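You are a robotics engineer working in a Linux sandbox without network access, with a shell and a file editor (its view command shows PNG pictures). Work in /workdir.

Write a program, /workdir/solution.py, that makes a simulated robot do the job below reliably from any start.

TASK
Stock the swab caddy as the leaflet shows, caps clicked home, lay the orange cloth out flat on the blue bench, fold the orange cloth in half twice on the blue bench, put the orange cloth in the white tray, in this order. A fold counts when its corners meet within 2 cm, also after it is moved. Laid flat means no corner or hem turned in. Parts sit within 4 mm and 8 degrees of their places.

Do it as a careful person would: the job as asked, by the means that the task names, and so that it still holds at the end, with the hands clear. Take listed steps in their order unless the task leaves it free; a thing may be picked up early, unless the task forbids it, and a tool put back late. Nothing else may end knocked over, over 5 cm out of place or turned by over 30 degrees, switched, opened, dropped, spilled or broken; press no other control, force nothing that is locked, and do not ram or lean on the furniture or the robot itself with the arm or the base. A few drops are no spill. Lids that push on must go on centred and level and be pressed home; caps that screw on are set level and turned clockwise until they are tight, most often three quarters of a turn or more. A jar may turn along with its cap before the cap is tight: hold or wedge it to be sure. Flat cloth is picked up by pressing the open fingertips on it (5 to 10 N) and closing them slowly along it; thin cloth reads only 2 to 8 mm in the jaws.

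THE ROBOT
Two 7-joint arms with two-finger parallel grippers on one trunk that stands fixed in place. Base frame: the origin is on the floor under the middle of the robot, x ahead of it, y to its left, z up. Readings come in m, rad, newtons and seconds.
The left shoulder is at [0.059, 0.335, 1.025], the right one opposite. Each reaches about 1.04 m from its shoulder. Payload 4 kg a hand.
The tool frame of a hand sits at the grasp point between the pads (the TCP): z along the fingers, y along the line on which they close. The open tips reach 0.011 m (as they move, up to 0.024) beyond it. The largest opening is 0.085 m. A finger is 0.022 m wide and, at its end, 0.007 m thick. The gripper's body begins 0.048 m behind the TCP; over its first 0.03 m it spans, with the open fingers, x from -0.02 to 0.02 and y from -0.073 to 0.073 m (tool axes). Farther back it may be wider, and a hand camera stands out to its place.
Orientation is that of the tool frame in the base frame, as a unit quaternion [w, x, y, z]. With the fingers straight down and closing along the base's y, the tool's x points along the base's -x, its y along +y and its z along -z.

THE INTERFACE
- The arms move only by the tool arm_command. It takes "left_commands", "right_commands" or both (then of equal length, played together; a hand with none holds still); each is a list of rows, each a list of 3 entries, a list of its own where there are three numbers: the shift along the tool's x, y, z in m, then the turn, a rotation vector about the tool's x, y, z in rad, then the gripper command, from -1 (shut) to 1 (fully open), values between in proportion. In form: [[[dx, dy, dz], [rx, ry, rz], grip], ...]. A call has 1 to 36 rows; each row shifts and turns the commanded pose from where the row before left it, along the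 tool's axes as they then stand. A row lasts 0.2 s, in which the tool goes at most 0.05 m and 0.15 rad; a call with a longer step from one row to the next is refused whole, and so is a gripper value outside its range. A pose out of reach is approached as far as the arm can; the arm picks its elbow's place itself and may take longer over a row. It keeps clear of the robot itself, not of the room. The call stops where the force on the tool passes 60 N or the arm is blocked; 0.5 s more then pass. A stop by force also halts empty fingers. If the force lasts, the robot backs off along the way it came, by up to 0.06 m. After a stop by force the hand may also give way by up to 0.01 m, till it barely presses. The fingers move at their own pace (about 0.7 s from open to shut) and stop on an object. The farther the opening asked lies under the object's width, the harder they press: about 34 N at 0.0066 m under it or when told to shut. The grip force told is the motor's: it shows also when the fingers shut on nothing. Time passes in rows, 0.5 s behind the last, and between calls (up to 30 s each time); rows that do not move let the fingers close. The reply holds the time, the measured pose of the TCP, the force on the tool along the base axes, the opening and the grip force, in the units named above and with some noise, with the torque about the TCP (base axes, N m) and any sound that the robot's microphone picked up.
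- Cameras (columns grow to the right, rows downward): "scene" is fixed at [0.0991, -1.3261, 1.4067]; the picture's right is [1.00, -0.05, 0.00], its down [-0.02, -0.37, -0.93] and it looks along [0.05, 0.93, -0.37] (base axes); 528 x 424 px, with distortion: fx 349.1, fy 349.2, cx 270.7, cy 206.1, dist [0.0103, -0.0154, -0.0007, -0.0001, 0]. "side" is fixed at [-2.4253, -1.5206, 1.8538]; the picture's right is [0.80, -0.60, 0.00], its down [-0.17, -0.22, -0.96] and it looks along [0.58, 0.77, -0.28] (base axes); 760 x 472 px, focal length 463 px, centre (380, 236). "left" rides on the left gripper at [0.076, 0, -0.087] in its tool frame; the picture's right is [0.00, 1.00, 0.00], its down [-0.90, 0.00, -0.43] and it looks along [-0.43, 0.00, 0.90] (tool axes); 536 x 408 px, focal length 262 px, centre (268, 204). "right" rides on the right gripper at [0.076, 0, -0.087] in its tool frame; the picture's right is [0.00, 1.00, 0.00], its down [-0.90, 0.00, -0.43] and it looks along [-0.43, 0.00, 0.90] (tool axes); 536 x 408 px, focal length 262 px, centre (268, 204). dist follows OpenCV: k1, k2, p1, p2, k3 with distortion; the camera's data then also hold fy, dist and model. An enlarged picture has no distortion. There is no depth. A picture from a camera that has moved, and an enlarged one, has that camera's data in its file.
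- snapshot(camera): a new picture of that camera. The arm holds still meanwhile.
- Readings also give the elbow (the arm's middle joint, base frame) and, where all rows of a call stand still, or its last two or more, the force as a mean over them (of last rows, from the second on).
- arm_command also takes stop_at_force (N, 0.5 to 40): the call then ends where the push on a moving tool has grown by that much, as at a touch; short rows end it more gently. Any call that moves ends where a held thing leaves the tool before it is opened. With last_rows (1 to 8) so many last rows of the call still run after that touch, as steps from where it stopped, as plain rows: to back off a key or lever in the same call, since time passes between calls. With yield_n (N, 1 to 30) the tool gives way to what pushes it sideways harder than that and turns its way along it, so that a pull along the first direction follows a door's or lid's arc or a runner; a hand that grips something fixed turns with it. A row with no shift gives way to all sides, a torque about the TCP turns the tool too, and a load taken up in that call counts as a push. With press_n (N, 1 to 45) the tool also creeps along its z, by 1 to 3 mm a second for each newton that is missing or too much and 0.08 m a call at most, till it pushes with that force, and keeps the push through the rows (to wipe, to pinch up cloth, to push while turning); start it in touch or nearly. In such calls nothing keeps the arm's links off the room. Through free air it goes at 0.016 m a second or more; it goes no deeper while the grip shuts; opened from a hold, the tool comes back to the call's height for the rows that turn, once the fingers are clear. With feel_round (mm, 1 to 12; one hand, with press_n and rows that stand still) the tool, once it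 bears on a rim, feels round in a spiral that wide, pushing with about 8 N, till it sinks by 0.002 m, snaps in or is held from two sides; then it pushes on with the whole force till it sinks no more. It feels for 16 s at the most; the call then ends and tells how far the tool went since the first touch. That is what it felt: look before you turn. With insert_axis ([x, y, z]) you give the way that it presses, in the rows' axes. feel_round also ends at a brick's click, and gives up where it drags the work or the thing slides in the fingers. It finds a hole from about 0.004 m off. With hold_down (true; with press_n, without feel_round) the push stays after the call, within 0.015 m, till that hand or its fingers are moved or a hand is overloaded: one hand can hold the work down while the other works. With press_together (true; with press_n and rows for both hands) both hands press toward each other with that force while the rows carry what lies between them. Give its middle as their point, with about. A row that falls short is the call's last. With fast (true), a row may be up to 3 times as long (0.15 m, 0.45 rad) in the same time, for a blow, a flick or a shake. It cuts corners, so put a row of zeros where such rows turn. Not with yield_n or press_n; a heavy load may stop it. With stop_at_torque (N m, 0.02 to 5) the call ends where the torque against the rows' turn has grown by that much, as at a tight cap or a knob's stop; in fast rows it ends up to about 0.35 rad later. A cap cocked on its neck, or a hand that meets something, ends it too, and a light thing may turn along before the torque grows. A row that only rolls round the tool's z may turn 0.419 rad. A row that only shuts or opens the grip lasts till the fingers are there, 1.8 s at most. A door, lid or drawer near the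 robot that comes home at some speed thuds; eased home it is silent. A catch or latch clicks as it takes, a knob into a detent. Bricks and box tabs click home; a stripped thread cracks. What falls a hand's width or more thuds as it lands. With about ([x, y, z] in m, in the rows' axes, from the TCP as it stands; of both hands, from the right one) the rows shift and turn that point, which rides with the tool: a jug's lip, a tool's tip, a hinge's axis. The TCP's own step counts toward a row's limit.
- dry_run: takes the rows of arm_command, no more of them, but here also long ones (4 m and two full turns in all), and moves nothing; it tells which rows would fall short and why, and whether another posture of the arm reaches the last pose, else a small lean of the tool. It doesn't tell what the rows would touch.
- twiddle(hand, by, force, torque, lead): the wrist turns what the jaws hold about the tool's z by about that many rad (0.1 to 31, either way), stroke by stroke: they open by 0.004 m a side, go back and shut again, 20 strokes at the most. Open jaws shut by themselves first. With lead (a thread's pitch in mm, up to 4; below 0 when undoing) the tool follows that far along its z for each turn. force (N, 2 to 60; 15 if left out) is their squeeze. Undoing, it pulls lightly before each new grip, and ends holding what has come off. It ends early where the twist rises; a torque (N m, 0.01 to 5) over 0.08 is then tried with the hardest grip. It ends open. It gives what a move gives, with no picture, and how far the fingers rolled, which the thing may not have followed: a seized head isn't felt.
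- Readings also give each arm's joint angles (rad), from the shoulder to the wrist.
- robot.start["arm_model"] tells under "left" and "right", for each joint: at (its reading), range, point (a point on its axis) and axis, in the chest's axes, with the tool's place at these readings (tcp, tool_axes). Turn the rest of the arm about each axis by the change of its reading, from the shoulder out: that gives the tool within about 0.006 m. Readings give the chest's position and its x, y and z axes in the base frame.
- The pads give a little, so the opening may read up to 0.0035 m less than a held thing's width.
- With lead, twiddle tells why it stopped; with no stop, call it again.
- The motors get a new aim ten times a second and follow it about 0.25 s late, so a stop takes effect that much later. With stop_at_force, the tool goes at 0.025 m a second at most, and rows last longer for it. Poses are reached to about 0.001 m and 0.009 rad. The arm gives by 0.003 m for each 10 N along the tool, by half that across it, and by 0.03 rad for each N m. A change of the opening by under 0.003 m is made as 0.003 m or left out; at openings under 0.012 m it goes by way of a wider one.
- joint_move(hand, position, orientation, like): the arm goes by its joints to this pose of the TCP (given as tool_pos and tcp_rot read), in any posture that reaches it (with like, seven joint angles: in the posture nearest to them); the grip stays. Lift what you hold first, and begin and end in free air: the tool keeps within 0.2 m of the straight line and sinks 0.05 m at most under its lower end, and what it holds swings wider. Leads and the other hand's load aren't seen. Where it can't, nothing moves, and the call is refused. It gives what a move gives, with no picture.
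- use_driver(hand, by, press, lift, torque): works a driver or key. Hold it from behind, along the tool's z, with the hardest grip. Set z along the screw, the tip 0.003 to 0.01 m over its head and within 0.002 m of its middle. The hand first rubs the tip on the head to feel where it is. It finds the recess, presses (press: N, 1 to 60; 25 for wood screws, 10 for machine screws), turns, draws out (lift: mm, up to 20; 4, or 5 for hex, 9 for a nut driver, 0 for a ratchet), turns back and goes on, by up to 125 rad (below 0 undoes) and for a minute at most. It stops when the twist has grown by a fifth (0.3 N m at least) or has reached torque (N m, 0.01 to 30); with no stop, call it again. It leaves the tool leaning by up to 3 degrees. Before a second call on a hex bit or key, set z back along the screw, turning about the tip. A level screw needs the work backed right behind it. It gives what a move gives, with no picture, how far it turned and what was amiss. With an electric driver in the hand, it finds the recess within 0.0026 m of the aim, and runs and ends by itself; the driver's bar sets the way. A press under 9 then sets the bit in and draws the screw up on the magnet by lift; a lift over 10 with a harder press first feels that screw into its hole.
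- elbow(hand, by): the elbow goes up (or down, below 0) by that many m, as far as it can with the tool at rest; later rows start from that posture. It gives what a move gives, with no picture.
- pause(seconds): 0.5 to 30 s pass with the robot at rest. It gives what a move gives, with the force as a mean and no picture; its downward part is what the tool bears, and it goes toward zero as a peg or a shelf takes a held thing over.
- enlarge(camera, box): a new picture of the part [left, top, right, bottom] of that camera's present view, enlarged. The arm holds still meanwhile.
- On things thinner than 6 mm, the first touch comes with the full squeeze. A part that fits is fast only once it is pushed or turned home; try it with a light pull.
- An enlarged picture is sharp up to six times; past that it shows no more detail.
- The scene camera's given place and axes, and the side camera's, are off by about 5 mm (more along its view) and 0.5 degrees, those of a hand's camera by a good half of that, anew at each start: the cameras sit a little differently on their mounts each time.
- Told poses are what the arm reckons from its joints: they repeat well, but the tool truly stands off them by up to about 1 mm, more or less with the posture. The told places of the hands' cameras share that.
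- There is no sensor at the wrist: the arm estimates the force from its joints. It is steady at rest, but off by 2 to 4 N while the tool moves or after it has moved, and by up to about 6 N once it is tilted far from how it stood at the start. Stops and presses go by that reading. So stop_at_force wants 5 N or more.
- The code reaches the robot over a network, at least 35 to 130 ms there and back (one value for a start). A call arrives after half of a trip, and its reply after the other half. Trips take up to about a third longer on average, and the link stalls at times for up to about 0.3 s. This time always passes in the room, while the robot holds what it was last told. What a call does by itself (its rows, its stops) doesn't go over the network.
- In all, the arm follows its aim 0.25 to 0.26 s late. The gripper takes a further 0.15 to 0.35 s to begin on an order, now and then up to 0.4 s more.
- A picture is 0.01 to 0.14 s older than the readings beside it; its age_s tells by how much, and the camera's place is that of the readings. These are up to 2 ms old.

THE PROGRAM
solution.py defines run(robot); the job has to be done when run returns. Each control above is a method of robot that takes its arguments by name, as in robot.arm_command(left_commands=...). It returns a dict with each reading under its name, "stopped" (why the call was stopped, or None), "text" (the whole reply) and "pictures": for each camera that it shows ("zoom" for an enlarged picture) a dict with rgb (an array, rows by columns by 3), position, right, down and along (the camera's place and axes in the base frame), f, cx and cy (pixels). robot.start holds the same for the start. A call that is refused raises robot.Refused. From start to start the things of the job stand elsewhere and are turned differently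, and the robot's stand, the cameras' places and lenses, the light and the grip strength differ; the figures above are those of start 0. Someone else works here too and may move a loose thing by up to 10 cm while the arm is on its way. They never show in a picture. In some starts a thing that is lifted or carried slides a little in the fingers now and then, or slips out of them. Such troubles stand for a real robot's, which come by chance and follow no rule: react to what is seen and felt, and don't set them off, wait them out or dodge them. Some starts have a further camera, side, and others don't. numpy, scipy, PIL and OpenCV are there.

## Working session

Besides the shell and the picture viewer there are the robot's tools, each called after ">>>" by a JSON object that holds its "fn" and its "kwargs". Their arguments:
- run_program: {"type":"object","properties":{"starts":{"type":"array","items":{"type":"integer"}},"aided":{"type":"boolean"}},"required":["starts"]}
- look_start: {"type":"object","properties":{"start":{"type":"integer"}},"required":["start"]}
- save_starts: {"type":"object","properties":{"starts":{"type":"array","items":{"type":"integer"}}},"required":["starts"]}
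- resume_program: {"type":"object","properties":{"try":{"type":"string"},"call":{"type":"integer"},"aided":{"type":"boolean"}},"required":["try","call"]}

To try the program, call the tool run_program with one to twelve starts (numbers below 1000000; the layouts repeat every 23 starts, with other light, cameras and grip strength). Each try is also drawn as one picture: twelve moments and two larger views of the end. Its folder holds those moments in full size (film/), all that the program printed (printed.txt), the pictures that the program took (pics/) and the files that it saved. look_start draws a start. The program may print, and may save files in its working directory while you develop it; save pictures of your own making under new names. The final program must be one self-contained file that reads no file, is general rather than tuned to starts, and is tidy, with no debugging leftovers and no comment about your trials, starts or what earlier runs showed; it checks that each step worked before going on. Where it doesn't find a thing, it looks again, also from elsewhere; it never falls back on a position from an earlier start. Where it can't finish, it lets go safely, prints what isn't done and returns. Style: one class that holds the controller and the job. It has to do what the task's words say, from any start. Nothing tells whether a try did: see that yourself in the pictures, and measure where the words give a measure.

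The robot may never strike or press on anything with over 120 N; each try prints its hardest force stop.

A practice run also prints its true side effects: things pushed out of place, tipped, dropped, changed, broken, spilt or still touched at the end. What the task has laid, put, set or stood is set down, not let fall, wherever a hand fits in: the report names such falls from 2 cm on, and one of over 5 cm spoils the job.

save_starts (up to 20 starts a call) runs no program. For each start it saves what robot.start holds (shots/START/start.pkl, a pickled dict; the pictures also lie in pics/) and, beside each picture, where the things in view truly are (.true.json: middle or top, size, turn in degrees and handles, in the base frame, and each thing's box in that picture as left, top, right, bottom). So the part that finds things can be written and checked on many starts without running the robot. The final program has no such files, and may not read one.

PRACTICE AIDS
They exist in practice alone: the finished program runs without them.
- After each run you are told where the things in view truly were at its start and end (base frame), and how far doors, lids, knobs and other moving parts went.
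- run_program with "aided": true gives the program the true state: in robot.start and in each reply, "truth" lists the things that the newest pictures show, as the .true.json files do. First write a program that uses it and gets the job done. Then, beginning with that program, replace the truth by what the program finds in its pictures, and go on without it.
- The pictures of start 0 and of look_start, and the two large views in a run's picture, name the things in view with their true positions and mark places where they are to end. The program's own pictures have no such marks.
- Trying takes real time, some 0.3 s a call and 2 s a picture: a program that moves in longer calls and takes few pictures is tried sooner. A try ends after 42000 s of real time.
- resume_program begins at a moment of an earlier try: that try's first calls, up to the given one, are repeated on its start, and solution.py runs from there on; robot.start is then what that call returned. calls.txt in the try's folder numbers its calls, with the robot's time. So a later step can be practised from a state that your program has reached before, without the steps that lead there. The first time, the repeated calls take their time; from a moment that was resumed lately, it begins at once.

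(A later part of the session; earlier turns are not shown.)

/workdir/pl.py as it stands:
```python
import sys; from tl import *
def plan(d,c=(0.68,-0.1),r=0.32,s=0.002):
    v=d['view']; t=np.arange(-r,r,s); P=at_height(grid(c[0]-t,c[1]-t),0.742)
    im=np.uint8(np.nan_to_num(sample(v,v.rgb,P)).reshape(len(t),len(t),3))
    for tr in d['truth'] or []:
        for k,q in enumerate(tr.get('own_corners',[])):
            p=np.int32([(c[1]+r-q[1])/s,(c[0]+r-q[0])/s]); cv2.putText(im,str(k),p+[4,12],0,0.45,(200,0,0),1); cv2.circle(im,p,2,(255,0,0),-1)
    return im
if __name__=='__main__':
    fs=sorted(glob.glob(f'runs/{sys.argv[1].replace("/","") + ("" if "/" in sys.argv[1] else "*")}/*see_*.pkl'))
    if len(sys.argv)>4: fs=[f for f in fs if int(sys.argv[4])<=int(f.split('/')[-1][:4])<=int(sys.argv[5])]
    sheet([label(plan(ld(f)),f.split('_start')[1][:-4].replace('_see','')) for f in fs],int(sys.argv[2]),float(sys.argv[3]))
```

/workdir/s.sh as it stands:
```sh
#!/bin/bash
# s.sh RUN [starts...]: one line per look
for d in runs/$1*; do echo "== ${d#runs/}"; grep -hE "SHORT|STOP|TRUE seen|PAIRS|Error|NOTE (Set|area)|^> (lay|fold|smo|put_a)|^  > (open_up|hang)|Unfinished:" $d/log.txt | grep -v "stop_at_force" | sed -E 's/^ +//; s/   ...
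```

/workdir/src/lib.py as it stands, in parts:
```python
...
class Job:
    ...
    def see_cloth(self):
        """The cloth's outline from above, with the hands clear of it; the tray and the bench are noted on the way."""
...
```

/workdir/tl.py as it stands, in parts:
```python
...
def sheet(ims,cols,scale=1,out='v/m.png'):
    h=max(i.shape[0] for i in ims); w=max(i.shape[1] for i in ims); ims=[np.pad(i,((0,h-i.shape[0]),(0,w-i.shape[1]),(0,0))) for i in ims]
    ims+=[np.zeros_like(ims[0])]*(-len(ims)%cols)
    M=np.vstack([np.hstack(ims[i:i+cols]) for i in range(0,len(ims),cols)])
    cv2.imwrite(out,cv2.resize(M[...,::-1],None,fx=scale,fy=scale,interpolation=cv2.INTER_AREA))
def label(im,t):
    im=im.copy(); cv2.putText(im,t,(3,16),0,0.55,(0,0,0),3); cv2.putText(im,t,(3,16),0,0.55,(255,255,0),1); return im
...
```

>>> {"fn": "run_program", "kwargs": {"starts": [3,5,7,10,14,18,20,22], "aided": true}}

```text
start 3: the program ran to its end; ended at 993 s after 613 calls; force stops 0; side effects: none; picture: runs/065_start3/film.png
truly, at the start (base frame, m): alcohol spray middle [0.685, 0.375, 0.799], turned -90.0 degrees; inspection torch middle [0.685, 0.25, 0.79], turned -90.0 degrees; die brush middle [0.689, 0.19, 0.754], turned -90.0 degrees; test strip vial middle [0.733, 0.33, 0.776], turned -90.0 degrees; test swab middle [0.6, 0.257, 0.786], turned -90.0 degrees; test swab middle [0.603, 0.204, 0.786], turned -90.0 degrees; orange cloth middle [0.745, -0.082, 0.76], its own corners [[0.823, -0.037, 0.741], [0.801, -0.12, 0.741], [0.777, -0.111, 0.785], [0.708, 0.019, 0.741]], 24% lying open; blue bench top [0.81, 0.05, 0.74], turned -90.0 degrees; white tray top [0.7, -0.371, 0.744], turned -95.0 degrees; cloth tray middle [0.7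, -0.371, 0.752], turned -95.0 degrees
truly, at the end (base frame, m): alcohol spray middle [0.809, 0.357, 0.805], turned -89.0 degrees; inspection torch middle [0.825, 0.214, 0.796], turned -89.0 degrees; die brush middle [0.789, 0.236, 0.805], turned -89.0 degrees; test strip vial middle [0.789, 0.282, 0.782], turned -90.0 degrees; orange cloth middle [0.7, -0.377, 0.748], its own corners [[0.619, -0.435, 0.745], [0.616, -0.429, 0.746], [0.616, -0.433, 0.747], [0.621, -0.435, 0.751]], 26% lying open; blue bench top [0.81, 0.05, 0.74], turned -90.0 degrees; white tray top [0.7, -0.371, 0.744], turned -95.0 degrees; caddy board middle [0.71, 0.287, 0.769], turned -89.0 degrees; cloth tray middle [0.7, -0.371, 0.752], turned -95.0 degrees; swab caddy middle [0.81, 0.289, 0.765], turned -89.0 degrees
truly, parts that move: pink mailer left lid wing turns from 90 (shut) to 0 (open) degrees: 0 at the start, 0 to 0 on the way, 0 at the end; pink mailer front wall turns from 90 (shut) to 0 (open) degrees: 0 at the start, 0 to 0 on the way, 0 at the end; pink mailer right outer wall turns from 90 (shut) to 0 (open) degrees: -0 at the start, -0 to -0 on the way, -0 at the end; pink mailer right lid wing turns from 90 (shut) to 0 (open) degrees: 0 at the start, 0 to 0 on the way, 0 at the end; pink mailer lid turns from 90 (shut) to 0 (open) degrees: -0 at the start, -0 to -0 on the way, -0 at the end; pink mailer tuck flap turns from 90 (shut) to 0 (open) degrees: -0 at the start, -0 to -0 on the way, -0 at the end

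start 5: the program ran to its end; ended at 841 s after 548 calls; force stops 0; side effects: none; picture: runs/065_start5/film.png
truly, at the start (base frame, m): alcohol spray middle [0.685, 0.375, 0.799], turned -90.0 degrees; swab tube middle [0.6, 0.375, 0.785], turned -90.0 degrees; swab tube middle [0.6, 0.325, 0.785], turned -90.0 degrees; inspection torch middle [0.685, 0.25, 0.79], turned -90.0 degrees; die brush middle [0.689, 0.19, 0.754], turned -90.0 degrees; test strip vial middle [0.733, 0.33, 0.776], turned -90.0 degrees; spray cap middle [0.685, 0.312, 0.762], turned -90.0 degrees; test swab middle [0.6, 0.257, 0.786], turned -90.0 degrees; test swab middle [0.603, 0.204, 0.786], turned -90.0 degrees; orange cloth middle [0.745, -0.082, 0.76], its own corners [[0.823, -0.037, 0.741], [0.801, -0.12, 0.741], [0.777, -0.111, 0.785], [0.708, 0.019, 0.741]], 24% lying open; blue bench top [0.81, 0.05, 0.74], turned -90.0 degrees; white tray top [0.718, -0.308, 0.744], turned -70.0 degrees; caddy board middle [0.71, 0.29, 0.769], turned -90.0 degrees; cloth tray middle [0.718, -0.308, 0.752], turned -70.0 degrees; swab caddy middle [0.81, 0.29, 0.765], turned -90.0 degrees
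truly, at the end (base frame, m): alcohol spray middle [0.809, 0.357, 0.805], turned -89.0 degrees; swab tube middle [0.823, 0.305, 0.791], turned -90.0 degrees; swab tube middle [0.823, 0.259, 0.791], turned -90.0 degrees; inspection torch middle [0.823, 0.213, 0.796], turned -91.0 degrees; die brush middle [0.787, 0.235, 0.804], turned -90.0 degrees; test strip vial middle [0.788, 0.281, 0.782], turned -90.0 degrees; spray cap middle [0.809, 0.357, 0.847], turned -90.0 degrees; test swab middle [0.823, 0.305, 0.811], turned -91.0 degrees; test swab middle [0.823, 0.259, 0.811], turned -94.0 degrees; orange cloth middle [0.719, -0.315, 0.748], its own corners [[0.672, -0.401, 0.751], [0.665, -0.396, 0.748], [0.672, -0.403, 0.749], [0.675, -0.402, 0.752]], 27% lying open; blue bench top [0.81, 0.05, 0.74], turned -90.0 degrees; white tray top [0.718, -0.308, 0.744], turned -70.0 degrees; caddy board middle [0.71, 0.288, 0.769], turned -90.0 degrees; cloth tray middle [0.718, -0.308, 0.752], turned -70.0 degrees; swab caddy middle [0.809, 0.289, 0.765], turned -90.0 degrees
truly, parts that move: pink mailer front wall turns from 90 (shut) to 0 (open) degrees: 0 at the start, 0 to 0 on the way, 0 at the end; pink mailer right front ear turns from 90 (shut) to 0 (open) degrees: -0 at the start, -0 to -0 on the way, -0 at the end

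start 7: the program ran to its end; ended at 1130 s after 686 calls; force stops 0; side effects: cad cloth on the floor; cad tray was pushed out of place; cad tray was dropped, not set down; picture: runs/065_start7/film.png
truly, at the start (base frame, m): alcohol spray middle [0.685, 0.375, 0.799], turned -90.0 degrees; swab tube middle [0.6, 0.375, 0.785], turned -90.0 degrees; swab tube middle [0.6, 0.325, 0.785], turned -90.0 degrees; inspection torch middle [0.685, 0.25, 0.79], turned -90.0 degrees; die brush middle [0.689, 0.19, 0.754], turned -90.0 degrees; test strip vial middle [0.733, 0.33, 0.776], turned -90.0 degrees; spray cap middle [0.685, 0.312, 0.762], turned -90.0 degrees; orange cloth middle [0.744, -0.082, 0.761], its own corners [[0.823, -0.037, 0.741], [0.801, -0.122, 0.741], [0.766, -0.117, 0.79], [0.71, 0.017, 0.744]], 22% lying open; blue bench top [0.81, 0.05, 0.74], turned -90.0 degrees; white tray top [0.764, -0.3, 0.744], turned -129.0 degrees; cloth tray middle [0.764, -0.3, 0.752], turned -129.0 degrees
truly, at the end (base frame, m): alcohol spray middle [0.808, 0.357, 0.805], turned -91.0 degrees; swab tube middle [0.82, 0.305, 0.791], turned -90.0 degrees; swab tube middle [0.82, 0.259, 0.791], turned -90.0 degrees; inspection torch middle [0.818, 0.214, 0.796], turned -90.0 degrees; die brush middle [0.783, 0.237, 0.804], turned -91.0 degrees; test strip vial middle [0.785, 0.283, 0.782], turned -89.0 degrees; spray cap middle [0.808, 0.357, 0.847], turned -92.0 degrees; test swab middle [0.82, 0.305, 0.811], turned -92.0 degrees; test swab middle [0.82, 0.259, 0.811], turned -91.0 degrees; orange cloth middle [0.428, 0.044, 0.013], its own corners [[0.359, 0.036, 0.005], [0.388, 0.075, 0.001], [0.328, 0.15, 0.008], [0.398, -0.039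, 0.011]], 26% lying open; blue bench top [0.81, 0.05, 0.74], turned -90.0 degrees; caddy board middle [0.71, 0.289, 0.769], turned -90.0 degrees; swab caddy middle [0.806, 0.29, 0.765], turned -91.0 degrees
Not done: the cloth was not found

start 10: the program ran to its end; ended at 979 s after 621 calls; force stops 0; side effects: none; picture: runs/065_start10/film.png
truly, at the start (base frame, m): alcohol spray middle [0.685, 0.375, 0.799], turned -90.0 degrees; swab tube middle [0.6, 0.375, 0.785], turned -90.0 degrees; swab tube middle [0.6, 0.325, 0.785], turned -90.0 degrees; inspection torch middle [0.685, 0.25, 0.79], turned -90.0 degrees; die brush middle [0.689, 0.19, 0.754], turned -90.0 degrees; test strip vial middle [0.733, 0.33, 0.776], turned -90.0 degrees; spray cap middle [0.685, 0.312, 0.762], turned -90.0 degrees; test swab middle [0.6, 0.257, 0.786], turned -90.0 degrees; test swab middle [0.603, 0.204, 0.786], turned -90.0 degrees; orange cloth middle [0.745, -0.082, 0.76], its own corners [[0.823, -0.037, 0.741], [0.801, -0.12, 0.741], [0.777, -0.111, 0.785], [0.708, 0.019, 0.741]], 24% lying open; blue bench top [0.81, 0.05, 0.74], turned -90.0 degrees; white tray top [0.675, -0.37, 0.744], turned -81.0 degrees; caddy board middle [0.71, 0.29, 0.769], turned -90.0 degrees; swab caddy middle [0.81, 0.29, 0.765], turned -90.0 degrees
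truly, at the end (base frame, m): alcohol spray middle [0.807, 0.357, 0.805], turned -90.0 degrees; swab tube middle [0.822, 0.305, 0.791], turned -90.0 degrees; swab tube middle [0.822, 0.26, 0.791], turned -95.0 degrees; inspection torch middle [0.823, 0.214, 0.796], turned -90.0 degrees; die brush middle [0.787, 0.237, 0.804], turned -89.0 degrees; test strip vial middle [0.787, 0.283, 0.782], turned -89.0 degrees; spray cap middle [0.807, 0.357, 0.847], turned -90.0 degrees; test swab middle [0.822, 0.305, 0.811], turned -90.0 degrees; test swab middle [0.822, 0.26, 0.811], turned -95.0 degrees; orange cloth middle [0.68, -0.383, 0.749], its own corners [[0.615, -0.458, 0.745], [0.613, -0.455, 0.746], [0.613, -0.453, 0.747], [0.617, -0.457, 0.753]], 26% lying open; blue bench top [0.81, 0.05, 0.74], turned -90.0 degrees; white tray top [0.675, -0.37, 0.744], turned -81.0 degrees; cloth tray middle [0.675, -0.37, 0.752], turned -81.0 degrees; caddy board middle [0.71, 0.288, 0.769], turned -89.0 degrees; swab caddy middle [0.808, 0.289, 0.765], turned -89.0 degrees
truly, parts that move: pink mailer left front ear turns from 90 (shut) to 0 (open) degrees: -0 at the start, -0 to -0 on the way, -0 at the end; pink mailer front wall turns from 90 (shut) to 0 (open) degrees: 0 at the start, 0 to 0 on the way, 0 at the end; pink mailer right front ear turns from 90 (shut) to 0 (open) degrees: -0 at the start, -0 to -0 on the way, -0 at the end

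start 14: the program ran to its end; ended at 966 s after 616 calls; force stops 0; side effects: none; picture: runs/065_start14/film.png
truly, at the start (base frame, m): alcohol spray middle [0.685, 0.375, 0.799], turned -90.0 degrees; swab tube middle [0.6, 0.375, 0.785], turned -90.0 degrees; swab tube middle [0.6, 0.325, 0.785], turned -90.0 degrees; inspection torch middle [0.685, 0.25, 0.79], turned -90.0 degrees; die brush middle [0.689, 0.19, 0.754], turned -90.0 degrees; test strip vial middle [0.733, 0.33, 0.776], turned -90.0 degrees; spray cap middle [0.685, 0.312, 0.762], turned -90.0 degrees; test swab middle [0.599, 0.258, 0.786], turned -90.0 degrees; test swab middle [0.602, 0.204, 0.786], turned -90.0 degrees; orange cloth middle [0.745, -0.081, 0.76], its own corners [[0.823, -0.037, 0.741], [0.801, -0.12, 0.741], [0.777, -0.111, 0.785], [0.708, 0.019, 0.741]], 24% lying open; blue bench top [0.81, 0.05, 0.74], turned -90.0 degrees; white tray top [0.718, -0.321, 0.744], turned -79.0 degrees
truly, at the end (base frame, m): alcohol spray middle [0.809, 0.357, 0.805], turned -88.0 degrees; swab tube middle [0.823, 0.305, 0.791], turned -90.0 degrees; swab tube middle [0.824, 0.259, 0.791], turned -90.0 degrees; inspection torch middle [0.824, 0.214, 0.796], turned -89.0 degrees; die brush middle [0.788, 0.235, 0.804], turned -90.0 degrees; test strip vial middle [0.789, 0.282, 0.782], turned -89.0 degrees; spray cap middle [0.809, 0.357, 0.847], turned -90.0 degrees; test swab middle [0.823, 0.305, 0.811], turned -91.0 degrees; test swab middle [0.824, 0.259, 0.811], turned -90.0 degrees; orange cloth middle [0.72, -0.328, 0.747], its own corners [[0.659, -0.407, 0.745], [0.658, -0.406, 0.747], [0.653, -0.4, 0.748], [0.66, -0.403, 0.751]], 27% lying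 open; blue bench top [0.81, 0.05, 0.74], turned -90.0 degrees; white tray top [0.718, -0.321, 0.744], turned -79.0 degrees; caddy board middle [0.71, 0.288, 0.769], turned -89.0 degrees; cloth tray middle [0.718, -0.321, 0.752], turned -79.0 degrees; swab caddy middle [0.809, 0.289, 0.765], turned -90.0 degrees
truly, parts that move: pink mailer left inner wall turns from 90 (shut) to 0 (open) degrees: 0 at the start, 0 to 0 on the way, 0 at the end; pink mailer left outer wall turns from 90 (shut) to 0 (open) degrees: -0 at the start, -0 to -0 on the way, -0 at the end; pink mailer right outer wall turns from 90 (shut) to 0 (open) degrees: -0 at the start, -0 to -0 on the way, -0 at the end; pink mailer back wall turns from 90 (shut) to 0 (open) degrees: -0 at the start, -0 to -0 on the way, -0 at the end; pink mailer lid turns from 90 (shut) to 0 (open) degrees: -0 at the start, -0 to -0 on the way, -0 at the end

start 18: the program ran to its end; ended at 229 s after 171 calls; force stops 0; side effects: none; picture: runs/065_start18/film.png
truly, at the start (base frame, m): alcohol spray middle [0.685, 0.375, 0.799], turned -90.0 degrees; swab tube middle [0.6, 0.375, 0.785], turned -90.0 degrees; swab tube middle [0.6, 0.325, 0.785], turned -90.0 degrees; inspection torch middle [0.685, 0.25, 0.79], turned -90.0 degrees; die brush middle [0.689, 0.19, 0.754], turned -90.0 degrees; test strip vial middle [0.733, 0.33, 0.776], turned -90.0 degrees; spray cap middle [0.685, 0.312, 0.762], turned -90.0 degrees; test swab middle [0.603, 0.204, 0.786], turned -90.0 degrees; orange cloth middle [0.745, -0.082, 0.76], its own corners [[0.823, -0.037, 0.741], [0.801, -0.12, 0.741], [0.777, -0.111, 0.785], [0.708, 0.019, 0.741]], 24% lying open; blue bench top [0.81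, 0.05, 0.74], turned -90.0 degrees; white tray top [0.66, -0.36, 0.744], turned -107.0 degrees; cloth tray middle [0.66, -0.36, 0.752], turned -107.0 degrees
truly, at the end (base frame, m): alcohol spray middle [0.684, 0.372, 0.799], turned -89.0 degrees; swab tube middle [0.824, 0.305, 0.791], turned -89.0 degrees; swab tube middle [0.825, 0.259, 0.791], turned -89.0 degrees; inspection torch middle [0.686, 0.247, 0.79], turned -89.0 degrees; die brush middle [0.69, 0.187, 0.754], turned -89.0 degrees; test strip vial middle [0.732, 0.327, 0.776], turned -89.0 degrees; spray cap middle [0.685, 0.309, 0.762], turned -89.0 degrees; test swab middle [0.824, 0.305, 0.811], turned -90.0 degrees; test swab middle [0.658, 0.199, 0.757], turned 101.0 degrees; orange cloth middle [0.745, -0.082, 0.76], its own corners [[0.823, -0.037, 0.741], [0.801, -0.12, 0.741], [0.777, -0.111, 0.785], [0.708, 0.019, 0.741]], 24% lying open; blue bench top [0.81, 0.05, 0.74], turned -90.0 degrees; white tray top [0.66, -0.36, 0.744], turned -107.0 degrees; cloth tray middle [0.66, -0.36, 0.752], turned -107.0 degrees; caddy board middle [0.71, 0.287, 0.769], turned -89.0 degrees; swab caddy middle [0.81, 0.289, 0.765], turned -89.0 degrees
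Not done: there is no room to take the swab

start 20: the program ran to its end; ended at 954 s after 605 calls; force stops 0; side effects: none; picture: runs/065_start20/film.png
truly, at the start (base frame, m): alcohol spray middle [0.685, 0.375, 0.799], turned -90.0 degrees; swab tube middle [0.6, 0.375, 0.785], turned -90.0 degrees; swab tube middle [0.6, 0.325, 0.785], turned -90.0 degrees; inspection torch middle [0.685, 0.25, 0.79], turned -90.0 degrees; die brush middle [0.689, 0.19, 0.754], turned -90.0 degrees; test strip vial middle [0.733, 0.33, 0.776], turned -90.0 degrees; spray cap middle [0.685, 0.312, 0.762], turned -90.0 degrees; test swab middle [0.6, 0.257, 0.786], turned -90.0 degrees; test swab middle [0.603, 0.204, 0.786], turned -90.0 degrees; orange cloth middle [0.745, -0.082, 0.76], its own corners [[0.823, -0.037, 0.741], [0.801, -0.12, 0.741], [0.777, -0.111, 0.785], [0.708, 0.019, 0.741]], 24% lying open; blue bench top [0.81, 0.05, 0.74], turned -90.0 degrees; white tray top [0.687, -0.416, 0.744], turned -79.0 degrees; cloth tray middle [0.687, -0.416, 0.752], turned -79.0 degrees
truly, at the end (base frame, m): alcohol spray middle [0.808, 0.356, 0.805], turned -90.0 degrees; swab tube middle [0.823, 0.305, 0.791], turned -90.0 degrees; swab tube middle [0.824, 0.259, 0.791], turned -89.0 degrees; inspection torch middle [0.825, 0.212, 0.796], turned -89.0 degrees; die brush middle [0.788, 0.235, 0.804], turned -89.0 degrees; test strip vial middle [0.789, 0.282, 0.782], turned -89.0 degrees; spray cap middle [0.808, 0.356, 0.847], turned -90.0 degrees; test swab middle [0.823, 0.305, 0.811], turned -92.0 degrees; test swab middle [0.824, 0.259, 0.811], turned -89.0 degrees; orange cloth middle [0.69, -0.42, 0.75], its own corners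 [[0.63, -0.494, 0.756], [0.633, -0.496, 0.754], [0.628, -0.497, 0.758], [0.634, -0.498, 0.758]], 25% lying open; blue bench top [0.81, 0.05, 0.74], turned -90.0 degrees; white tray top [0.687, -0.416, 0.744], turned -79.0 degrees; caddy board middle [0.71, 0.287, 0.769], turned -89.0 degrees; cloth tray middle [0.687, -0.416, 0.752], turned -79.0 degrees; swab caddy middle [0.809, 0.289, 0.765], turned -89.0 degrees
truly, parts that move: pink mailer left inner wall turns from 90 (shut) to 0 (open) degrees: 0 at the start, 0 to 0 on the way, 0 at the end; pink mailer left outer wall turns from 90 (shut) to 0 (open) degrees: -0 at the start, -0 to -0 on the way, -0 at the end; pink mailer right outer wall turns from 90 (shut) to 0 (open) degrees: -0 at the start, -0 to -0 on the way, -0 at the end; pink mailer back wall turns from 90 (shut) to 0 (open) degrees: -0 at the start, -0 to -0 on the way, -0 at the end; pink mailer lid turns from 90 (shut) to 0 (open) degrees: -0 at the start, -0 to -0 on the way, -0 at the end

start 22: the program ran to its end; ended at 1495 s after 836 calls; force stops 0; side effects: cad tray was pushed out of place; picture: runs/065_start22/film.png
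truly, at the start (base frame, m): alcohol spray middle [0.685, 0.375, 0.799], turned -90.0 degrees; swab tube middle [0.6, 0.375, 0.785], turned -90.0 degrees; swab tube middle [0.6, 0.325, 0.785], turned -90.0 degrees; inspection torch middle [0.685, 0.25, 0.79], turned -90.0 degrees; die brush middle [0.689, 0.19, 0.754], turned -90.0 degrees; test strip vial middle [0.733, 0.33, 0.776], turned -90.0 degrees; spray cap middle [0.685, 0.312, 0.762], turned -90.0 degrees; test swab middle [0.599, 0.258, 0.786], turned -90.0 degrees; test swab middle [0.602, 0.204, 0.786], turned -90.0 degrees; orange cloth middle [0.745, -0.079, 0.761], its own corners [[0.823, -0.037, 0.741], [0.801, -0.12, 0.741], [0.774, -0.11, 0.792], [0.707, 0.02, 0.742]], 22% lying open; white tray top [0.714, -0.301, 0.744], turned -67.0 degrees; cloth tray middle [0.714, -0.301, 0.752], turned -67.0 degrees
truly, at the end (base frame, m): alcohol spray middle [0.809, 0.357, 0.805], turned -90.0 degrees; inspection torch middle [0.824, 0.214, 0.796], turned -90.0 degrees; die brush middle [0.788, 0.235, 0.805], turned -90.0 degrees; test strip vial middle [0.788, 0.281, 0.782], turned -90.0 degrees; orange cloth middle [0.57, 0.08, 0.755], its own corners [[0.484, 0.094, 0.757], [0.485, 0.091, 0.762], [0.484, 0.097, 0.762], [0.484, 0.099, 0.756]], 20% lying open; blue bench top [0.81, 0.05, 0.74], turned -90.0 degrees; white tray top [0.585, 0.016, 0.744], turned -90.0 degrees; caddy board middle [0.71, 0.288, 0.769], turned -89.0 degrees; cloth tray middle [0.585, 0.016, 0.752], turned -90.0 degrees; swab caddy middle [0.81, 0.289, 0.765], turned -89.0 degrees
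truly, parts that move: pink mailer left inner wall turns from 90 (shut) to 0 (open) degrees: 0 at the start, 0 to 0 on the way, 0 at the end; pink mailer left outer wall turns from 90 (shut) to 0 (open) degrees: -0 at the start, -0 to -0 on the way, -0 at the end; pink mailer front wall turns from 90 (shut) to 0 (open) degrees: 0 at the start, 0 to 0 on the way, 0 at the end
Not done: the cloth is not folded in the tray
```

```bash
cd /workdir; ./s.sh 065 | cut -c1-200 | grep -v '^$' | sed -E 's/  +/ /g'
```

```text
== 065_start10
 | #149 STOP stopped in row 3 (left hand): the arm was blocked; the commanded pose 
0.24 top 58 | [112 158 196 142] gaps [ 1 3 21 22] | open_up 
0.5 top 42 | [163 222 198 313] gaps [16 2 47 21] 
0.65 top 22 | [249 170 283 323] gaps [ 5 20 19 56] 
0.71 top 27 | [257 270 195 308] gaps [ 5 25 27 6] | hang
0.72 top 30 | [225 294 197 305] gaps [ 8 2 4 13] 
0.73 top 30 | [294 198 300 224] gaps [ 1 6 14 6] | hang
1 top 4 | [297 296 294 297] gaps [4 2 2 1] | fold 0 | hang
0.52 top 14 | [296 147 300 148] gaps [2 0 3 3] | fold 1
0.52 top 13 | [148 297 145 299] gaps [3 4 1 0] | hang
0.27 top 18 | PAIRS 3/4 4/10 1/11 3/3 5/6 2/9 | [149 149 149 150] gaps [2 3 2 2] | put_away 
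0.26 top 25 | PAIRS 4/4 6/8 2/8 2/2 5/6 4/8 | [148 150 151 150] gaps [5 2 2 4] 
== 065_start14
0.24 top 58 | [110 157 196 141] gaps [ 1 4 21 22] | open_up 
0.51 top 42 | [164 227 198 310] gaps [18 3 50 20] 
0.64 top 23 | [261 174 277 326] gaps [ 6 30 18 55] 
0.69 top 29 | [264 290 172 304] gaps [ 5 30 30 4] | hang
0.76 top 25 | [243 292 194 306] gaps [14 1 4 4] 
0.75 top 25 | [289 197 299 243] gaps [ 0 6 6 15] | hang
1 top 4 | [294 295 292 296] gaps [5 3 3 1] | fold 0 | hang
0.52 top 14 | [294 146 300 149] gaps [2 2 3 2] | fold 1
0.51 top 12 | [148 297 146 296] gaps [1 4 2 2] | hang
0.27 top 17 | PAIRS 2/3 4/5 6/9 9/9 10/10 5/7 | [151 150 147 150] gaps [3 6 2 3] | put_away 
0.27 top 17 | PAIRS 1/2 8/8 4/7 8/8 9/10 4/5 | [153 149 149 150] gaps [6 5 2 4] 
== 065_start18
 | #155 STOP stopped in row 9 (left hand): the held thing left the tool; the comman HEARD thud
== 065_start20
0.24 top 58 | [111 158 194 141] gaps [ 1 4 21 21] | open_up 
0.5 top 42 | [163 223 198 311] gaps [16 2 50 20] 
0.64 top 21 | [225 175 291 330] gaps [ 3 18 18 47] 
0.68 top 27 | [237 268 204 312] gaps [ 2 27 27 10] | hang
0.8 top 22 | [181 301 286 285] gaps [ 4 1 9 15] 
0.8 top 20 | [297 299 297 173] gaps [ 2 11 16 4] | hang
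1 top 3 | [294 296 294 296] gaps [4 1 3 1] | fold 0 | hang
0.52 top 7 | [296 147 297 146] gaps [2 3 2 2] | fold 1
0.51 top 8 | [145 296 145 296] gaps [2 1 1 1] | hang
0.27 top 13 | PAIRS 0/2 4/4 4/6 4/5 4/5 4/5 | [152 150 148 150] gaps [3 3 2 2] | put_away 
0.25 top 28 | [152 134 155 152] gaps [4 1 3 4] 
== 065_start22
 | #275 STOP stopped in row 3 (left hand): it sank and bears again, or is held from 
0.22 top 61 | [ 91 155 194 153] gaps [ 1 4 20 23] | open_up 
0.49 top 43 | [173 243 178 296] gaps [15 5 50 11] 
0.64 top 25 | [225 178 290 326] gaps [ 1 20 16 45] 
0.67 top 26 | [240 279 188 312] gaps [ 3 32 24 11] | hang
0.84 top 26 | [284 296 211 297] gaps [23 1 6 15] 
0.87 top 29 | [273 282 252 293] gaps [ 2 11 37 10] 
0.83 top 29 | [274 286 257 262] gaps [ 1 12 41 10] | hang
0.98 top 14 | [296 294 278 297] gaps [6 4 4 2] 
0.97 top 13 | [289 297 287 286] gaps [2 6 4 4] | hang
1 top 8 | [296 295 291 293] gaps [4 3 1 1] | fold 0 | hang
0.51 top 6 | [298 147 300 146] gaps [2 2 4 4] | fold 1
0.52 top 6 | [144 295 144 297] gaps [2 1 1 3] | hang
0.27 top 15 | PAIRS 8/10 4/5 7/7 1/2 8/9 5/7 | [149 149 149 150] gaps [3 3 3 2] | put_away 
0.25 top 33 | [127 148 155 143] gaps [1 2 3 8] | open_up 
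0.2 top 59 | [ 94 160 162 138] gaps [ 3 10 3 15] | Setback the cloth was not gripped
0.2 top 56 | [ 99 162 162 136] gaps [ 5 12 4 14] | open_up 
0.2 top 57 | [161 162 142 91] gaps [10 4 15 3] | Setback the cloth was not gripped
0.2 top 56 | [160 162 145 93] gaps [10 4 14 4] | open_up 
0.2 top 53 | [159 161 140 95] gaps [ 9 3 14 5] | Setback the cloth was not gripped
0.2 top 53 | [161 162 139 98] gaps [13 3 14 3] | open_up 
0.2 top 55 | [159 161 146 90] gaps [ 9 4 15 3] | Setback the cloth was not gripped
0.2 top 53 | [161 161 139 97] gaps [14 4 13 4] | open_up 
0.2 top 56 | [159 161 146 92] gaps [11 5 13 5] | Setback the cloth was not gripped
== 065_start3
0.24 top 58 | [111 158 195 142] gaps [ 1 4 21 22] | open_up 
0.5 top 42 | [165 225 203 313] gaps [17 3 51 20] 
0.65 top 23 | [253 167 290 329] gaps [ 4 27 23 52] 
0.7 top 28 | [258 289 176 306] gaps [ 4 27 32 4] | hang
0.72 top 30 | [227 295 190 308] gaps [10 1 2 11] 
0.72 top 29 | [289 191 304 227] gaps [ 1 3 11 9] | hang
1 top 4 | [296 297 294 296] gaps [3 2 1 1] | fold 0 | hang
0.52 top 15 | [300 149 298 146] gaps [2 3 4 3] | fold 1
0.52 top 14 | [145 300 148 297] gaps [2 2 2 2] | hang
0.26 top 16 | PAIRS 9/9 1/5 9/11 6/6 8/8 6/8 | [149 149 149 152] gaps [4 1 1 4] | put_away 
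0.26 top 24 | PAIRS 7/7 5/7 2/6 4/4 4/4 8/9 | [151 153 151 151] gaps [6 3 2 3] 
== 065_start5
0.24 top 58 | [112 157 198 143] gaps [ 2 3 20 22] | open_up 
0.5 top 43 | [165 237 195 306] gaps [19 4 53 17] 
0.64 top 23 | [254 156 296 327] gaps [ 6 22 19 57] 
0.69 top 29 | [262 291 173 305] gaps [ 6 28 33 3] | hang
0.98 top 9 | [294 296 284 293] gaps [5 2 5 1] | fold 0 | hang
0.51 top 16 | [300 145 299 147] gaps [1 6 2 4] | fold 1
0.53 top 15 | [145 299 149 298] gaps [1 1 5 3] | hang
0.25 top 22 | PAIRS 9/9 6/7 2/3 11/11 4/4 9/10 | [149 145 151 153] gaps [2 1 1 4] | put_away 
0.27 top 21 | PAIRS 9/9 3/4 3/3 10/10 2/3 12/12 | [149 153 155 153] gaps [4 5 3 5] 
== 065_start7
 | #223 SHORT left h(row 2: joint 4 at its end (1 is at the shoulder); short by 0.003 m and 0.035 rad) | #227 SHORT left h(row 1: joint 4 at its end (1 is at the shoulder); short by 0.01 m and 0.035 r
0.22 top 66 | [ 90 150 193 148] gaps [ 1 5 13 25] | open_up 
0.5 top 42 | [182 220 165 302] gaps [15 3 28 17] 
0.64 top 26 | [221 181 297 334] gaps [ 3 18 16 63] 
0.67 top 26 | [229 241 232 322] gaps [ 2 26 15 21] | hang
0.69 top 28 | [160 300 272 294] gaps [ 5 3 8 55] 
0.71 top 25 | [298 287 282 160] gaps [ 1 12 40 3] | hang
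1 top 13 | [294 295 295 297] gaps [5 2 2 2] | fold 0 | hang
0.52 top 12 | [302 147 298 147] gaps [4 3 2 3] | fold 1
0.52 top 11 | [144 298 147 299] gaps [2 2 2 1] | hang
0.27 top 15 | PAIRS 2/3 1/10 21/23 19/19 20/20 20/22 | [151 155 148 151] gaps [3 5 2 3] | put_away 
0.22 top 35 | [150 152 155 115] gaps [7 3 9 1] | open_up 
0.23 top 33 | [124 135 156 168] gaps [7 2 5 7] | Setback the cloth was not gripped
0.24 top 33 | [137 157 167 125] gaps [3 5 7 7] | open_up 
0.22 top 35 | [135 133 147 149] gaps [ 9 10 4 7] | #672 STOP stopped in row 5 (right hand): the held thing left the tool; the comma HEARD thud | Setback the cloth was not gripped
```

```bash
cd /workdir && sed -i 's/def plan(d,c=(0.66,-0.03),r=0.24,s=0.0015)/def plan(d,c=(0.68,-0.1),r=0.32,s=0.002)/' pl.py && python3 pl.py 065_start7/ 7 0.7 && cp v/m.png v/a.png && python3 pl.py 065_start22/ 8 0.62
```

```text
(no output)
```

View /workdir/v/a.png

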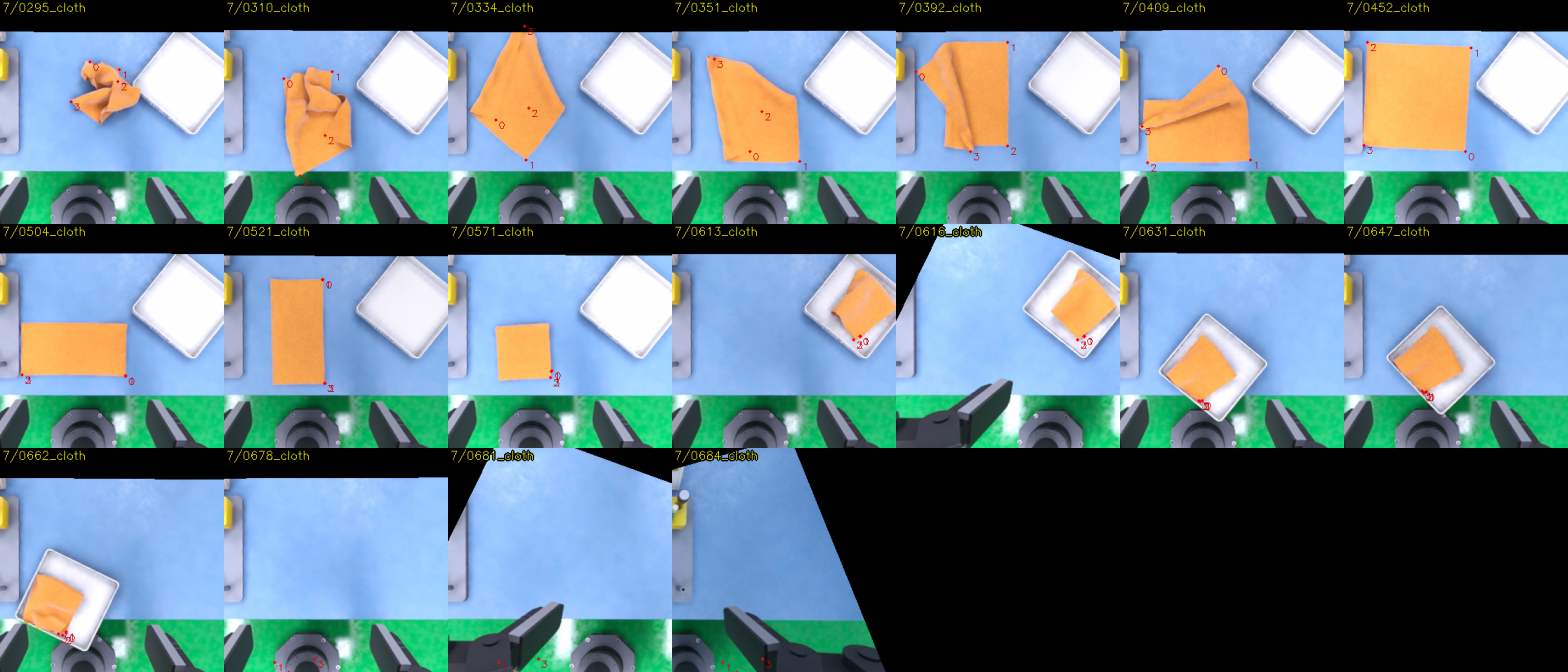

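View /workdir/v/m.png

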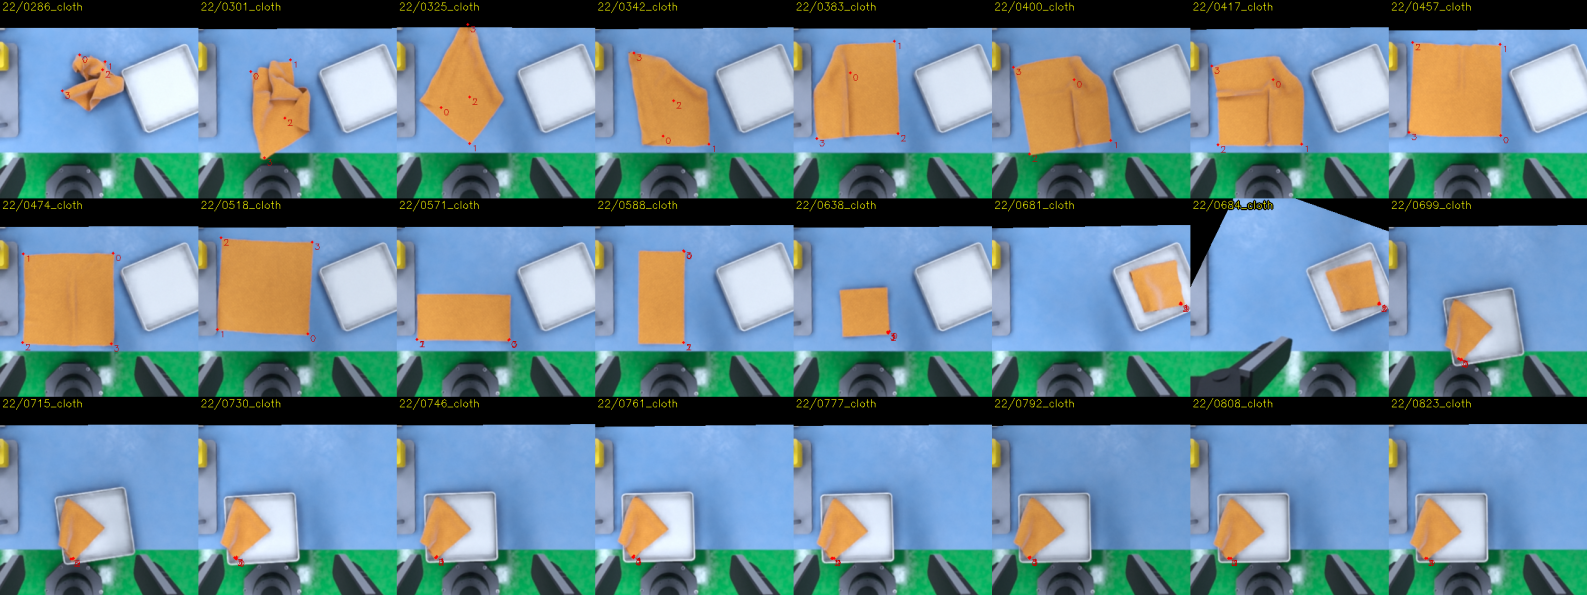

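```bash
cd /workdir && cat > t.py <<'EOF'
from pl import *
ims=[]
for d,n in (('7',571),('7',616),('22',638),('22',684),('20',0),('10',0),('3',0),('5',0)):
    fs=sorted(glob.glob(f'runs/065_start{d}/*see_cloth.pkl')); f=fs[-1] if not n else [f for f in fs if int(f.split('/')[-1][:4])==n][0]
    D=ld(f); c=[t for t in D['truth'] if t['name']=='orange cloth'][0]['centre']
    ims.append(label(plan(D,c[:2],0.15,0.0008),d+'/'+f.split('/')[-1][:4]))
sheet(ims,4)
EOF
python3 t.py; awk '/^> fold .* 1$/,/^< fold/' runs/065_start7/log.txt | grep -E "#|sight_tip|hang|take_hem" | grep -v pic | sed -E 's/^ +//' | cut -c1-170 | tail -32
```

```text
#537 t857.4 l [0.4656, 0.0726, 0.8155] F[1.0, -0.7, -0.3] op 0.0500 r [0.4643, -0.0529, 0.8148] F[-1.0, 0.4, -1.4] op 0.0500  
> sight_tip left [0.495  0.0835]
< sight_tip [0.4915 0.0838]
> sight_tip right [ 0.495 -0.064]
< sight_tip [ 0.4923 -0.0605]
#542 t861.0 l [0.4651, 0.0728, 0.8149] F[1.6, -1.6, -1.1] op 0.0500  
#543 t862.7 l [0.4639, 0.0726, 0.7518] F[1.8, 0.2, 0.7] op 0.0500 r [0.464, -0.0517, 0.7524] F[-0.9, -0.7, -1.1] op 0.0500  
#544 t864.7 l [0.5037, 0.0723, 0.7528] F[2.1, -0.1, -0.6] op 0.0500 r [0.5038, -0.0535, 0.7518] F[-1.6, -0.4, -0.7] op 0.0500  
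#545 t866.9 l [0.4899, 0.0716, 0.7555] F[2.8, -0.2, 1.9] op 0.0033 r [0.4909, -0.0526, 0.7558] F[-1.3, 0.0, 1.6] op 0.0033  
< take_hem 0.01849
#546 t868.8 l [0.5157, 0.0721, 0.855] F[1.2, -1.0, 0.5] op 0.0030 r [0.5155, -0.0541, 0.8535] F[-1.1, -0.2, -1.0] op 0.0030  
#547 t869.9 r [0.5157, -0.0537, 0.8536] F[-2.3, 0.8, -0.5] op 0.0030  
#548 t872.9 l [0.5077, 0.0718, 1.0917] F[0.7, 1.8, 0.1] op 0.0030 r [0.5054, -0.0525, 1.0918] F[0.4, 0.3, -2.1] op 0.0030  
#549 t875.5 l [0.4003, 0.0712, 1.0921] F[1.3, 0.6, 0.4] op 0.0030 r [0.4004, -0.0539, 1.0921] F[0.1, 0.1, -1.3] op 0.0030  
#550 t878.5 l [0.3993, 0.0722, 0.8616] F[1.2, 0.7, 1.0] op 0.0030 r [0.4006, -0.0532, 0.8619] F[-0.5, 1.6, -0.6] op 0.0030  
#551 t880.3 l [0.5107, 0.0717, 0.8429] F[0.3, 0.4, 1.9] op 0.0030 r [0.5103, -0.0548, 0.8422] F[-1.6, 1.4, -0.6] op 0.0030  
#552 t882.1 l [0.6284, 0.0722, 0.8416] F[0.9, 0.9, 1.5] op 0.0030 r [0.6282, -0.0537, 0.8433] F[-2.7, 1.1, -2.1] op 0.0030  
< hang (0.1255, 0.01849)
#553 t884.4 l [0.7821, 0.0719, 0.8508] F[1.1, -0.8, 0.7] op 0.0030 r [0.7816, -0.0534, 0.8501] F[-0.1, -0.2, -0.7] op 0.0030  
#554 t885.6 l [0.7317, 0.0723, 0.8801] F[0.8, -0.6, -0.6] op 0.0030 r [0.7322, -0.0538, 0.8802] F[-1.5, 1.1, -1.3] op 0.0030  
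#555 t887.0 l [0.6694, 0.0719, 0.8798] F[0.4, -1.1, -0.4] op 0.0030 r [0.67, -0.0536, 0.88] F[-0.5, 0.3, -1.0] op 0.0030  
#556 t888.4 l [0.6114, 0.0724, 0.8414] F[1.5, -1.1, -0.4] op 0.0030 r [0.6108, -0.0533, 0.8418] F[-1.4, -0.1, -0.4] op 0.0030  
> sight_tip left [0.562  0.0831]
< sight_tip [0.5714 0.0752]
> sight_tip right [ 0.562  -0.0645]
< sight_tip [ 0.5735 -0.0725]
#561 t892.0 l [0.6117, 0.0721, 0.8415] F[1.3, -1.0, -0.8] op 0.0030  
#562 t893.4 l [0.5951, 0.065, 0.7989] F[2.8, -2.3, -0.6] op 0.0030 r [0.5961, -0.0609, 0.7988] F[-0.6, 0.3, -1.0] op 0.0030  
#563 t894.5 r [0.596, -0.061, 0.7987] F[-0.9, -0.1, -1.6] op 0.0030  
#564 t895.9 l [0.5727, 0.0641, 0.7685] F[2.1, -1.6, 0.9] op 0.0030 r [0.5745, -0.0618, 0.7692] F[-0.6, -0.4, -0.8] op 0.0030  
#565 t898.3 l [0.5795, 0.0645, 0.7786] F[2.5, -1.8, 0.2] op 0.0381 r [0.5817, -0.0616, 0.779] F[-1.4, 0.6, -1.5] op 0.0377  
#566 t901.2 l [0.5496, 0.0637, 0.9387] F[0.3, 1.1, 0.5] op 0.0381 r [0.5515, -0.0616, 0.9393] F[-1.3, 0.6, -0.8] op 0.0377  
```

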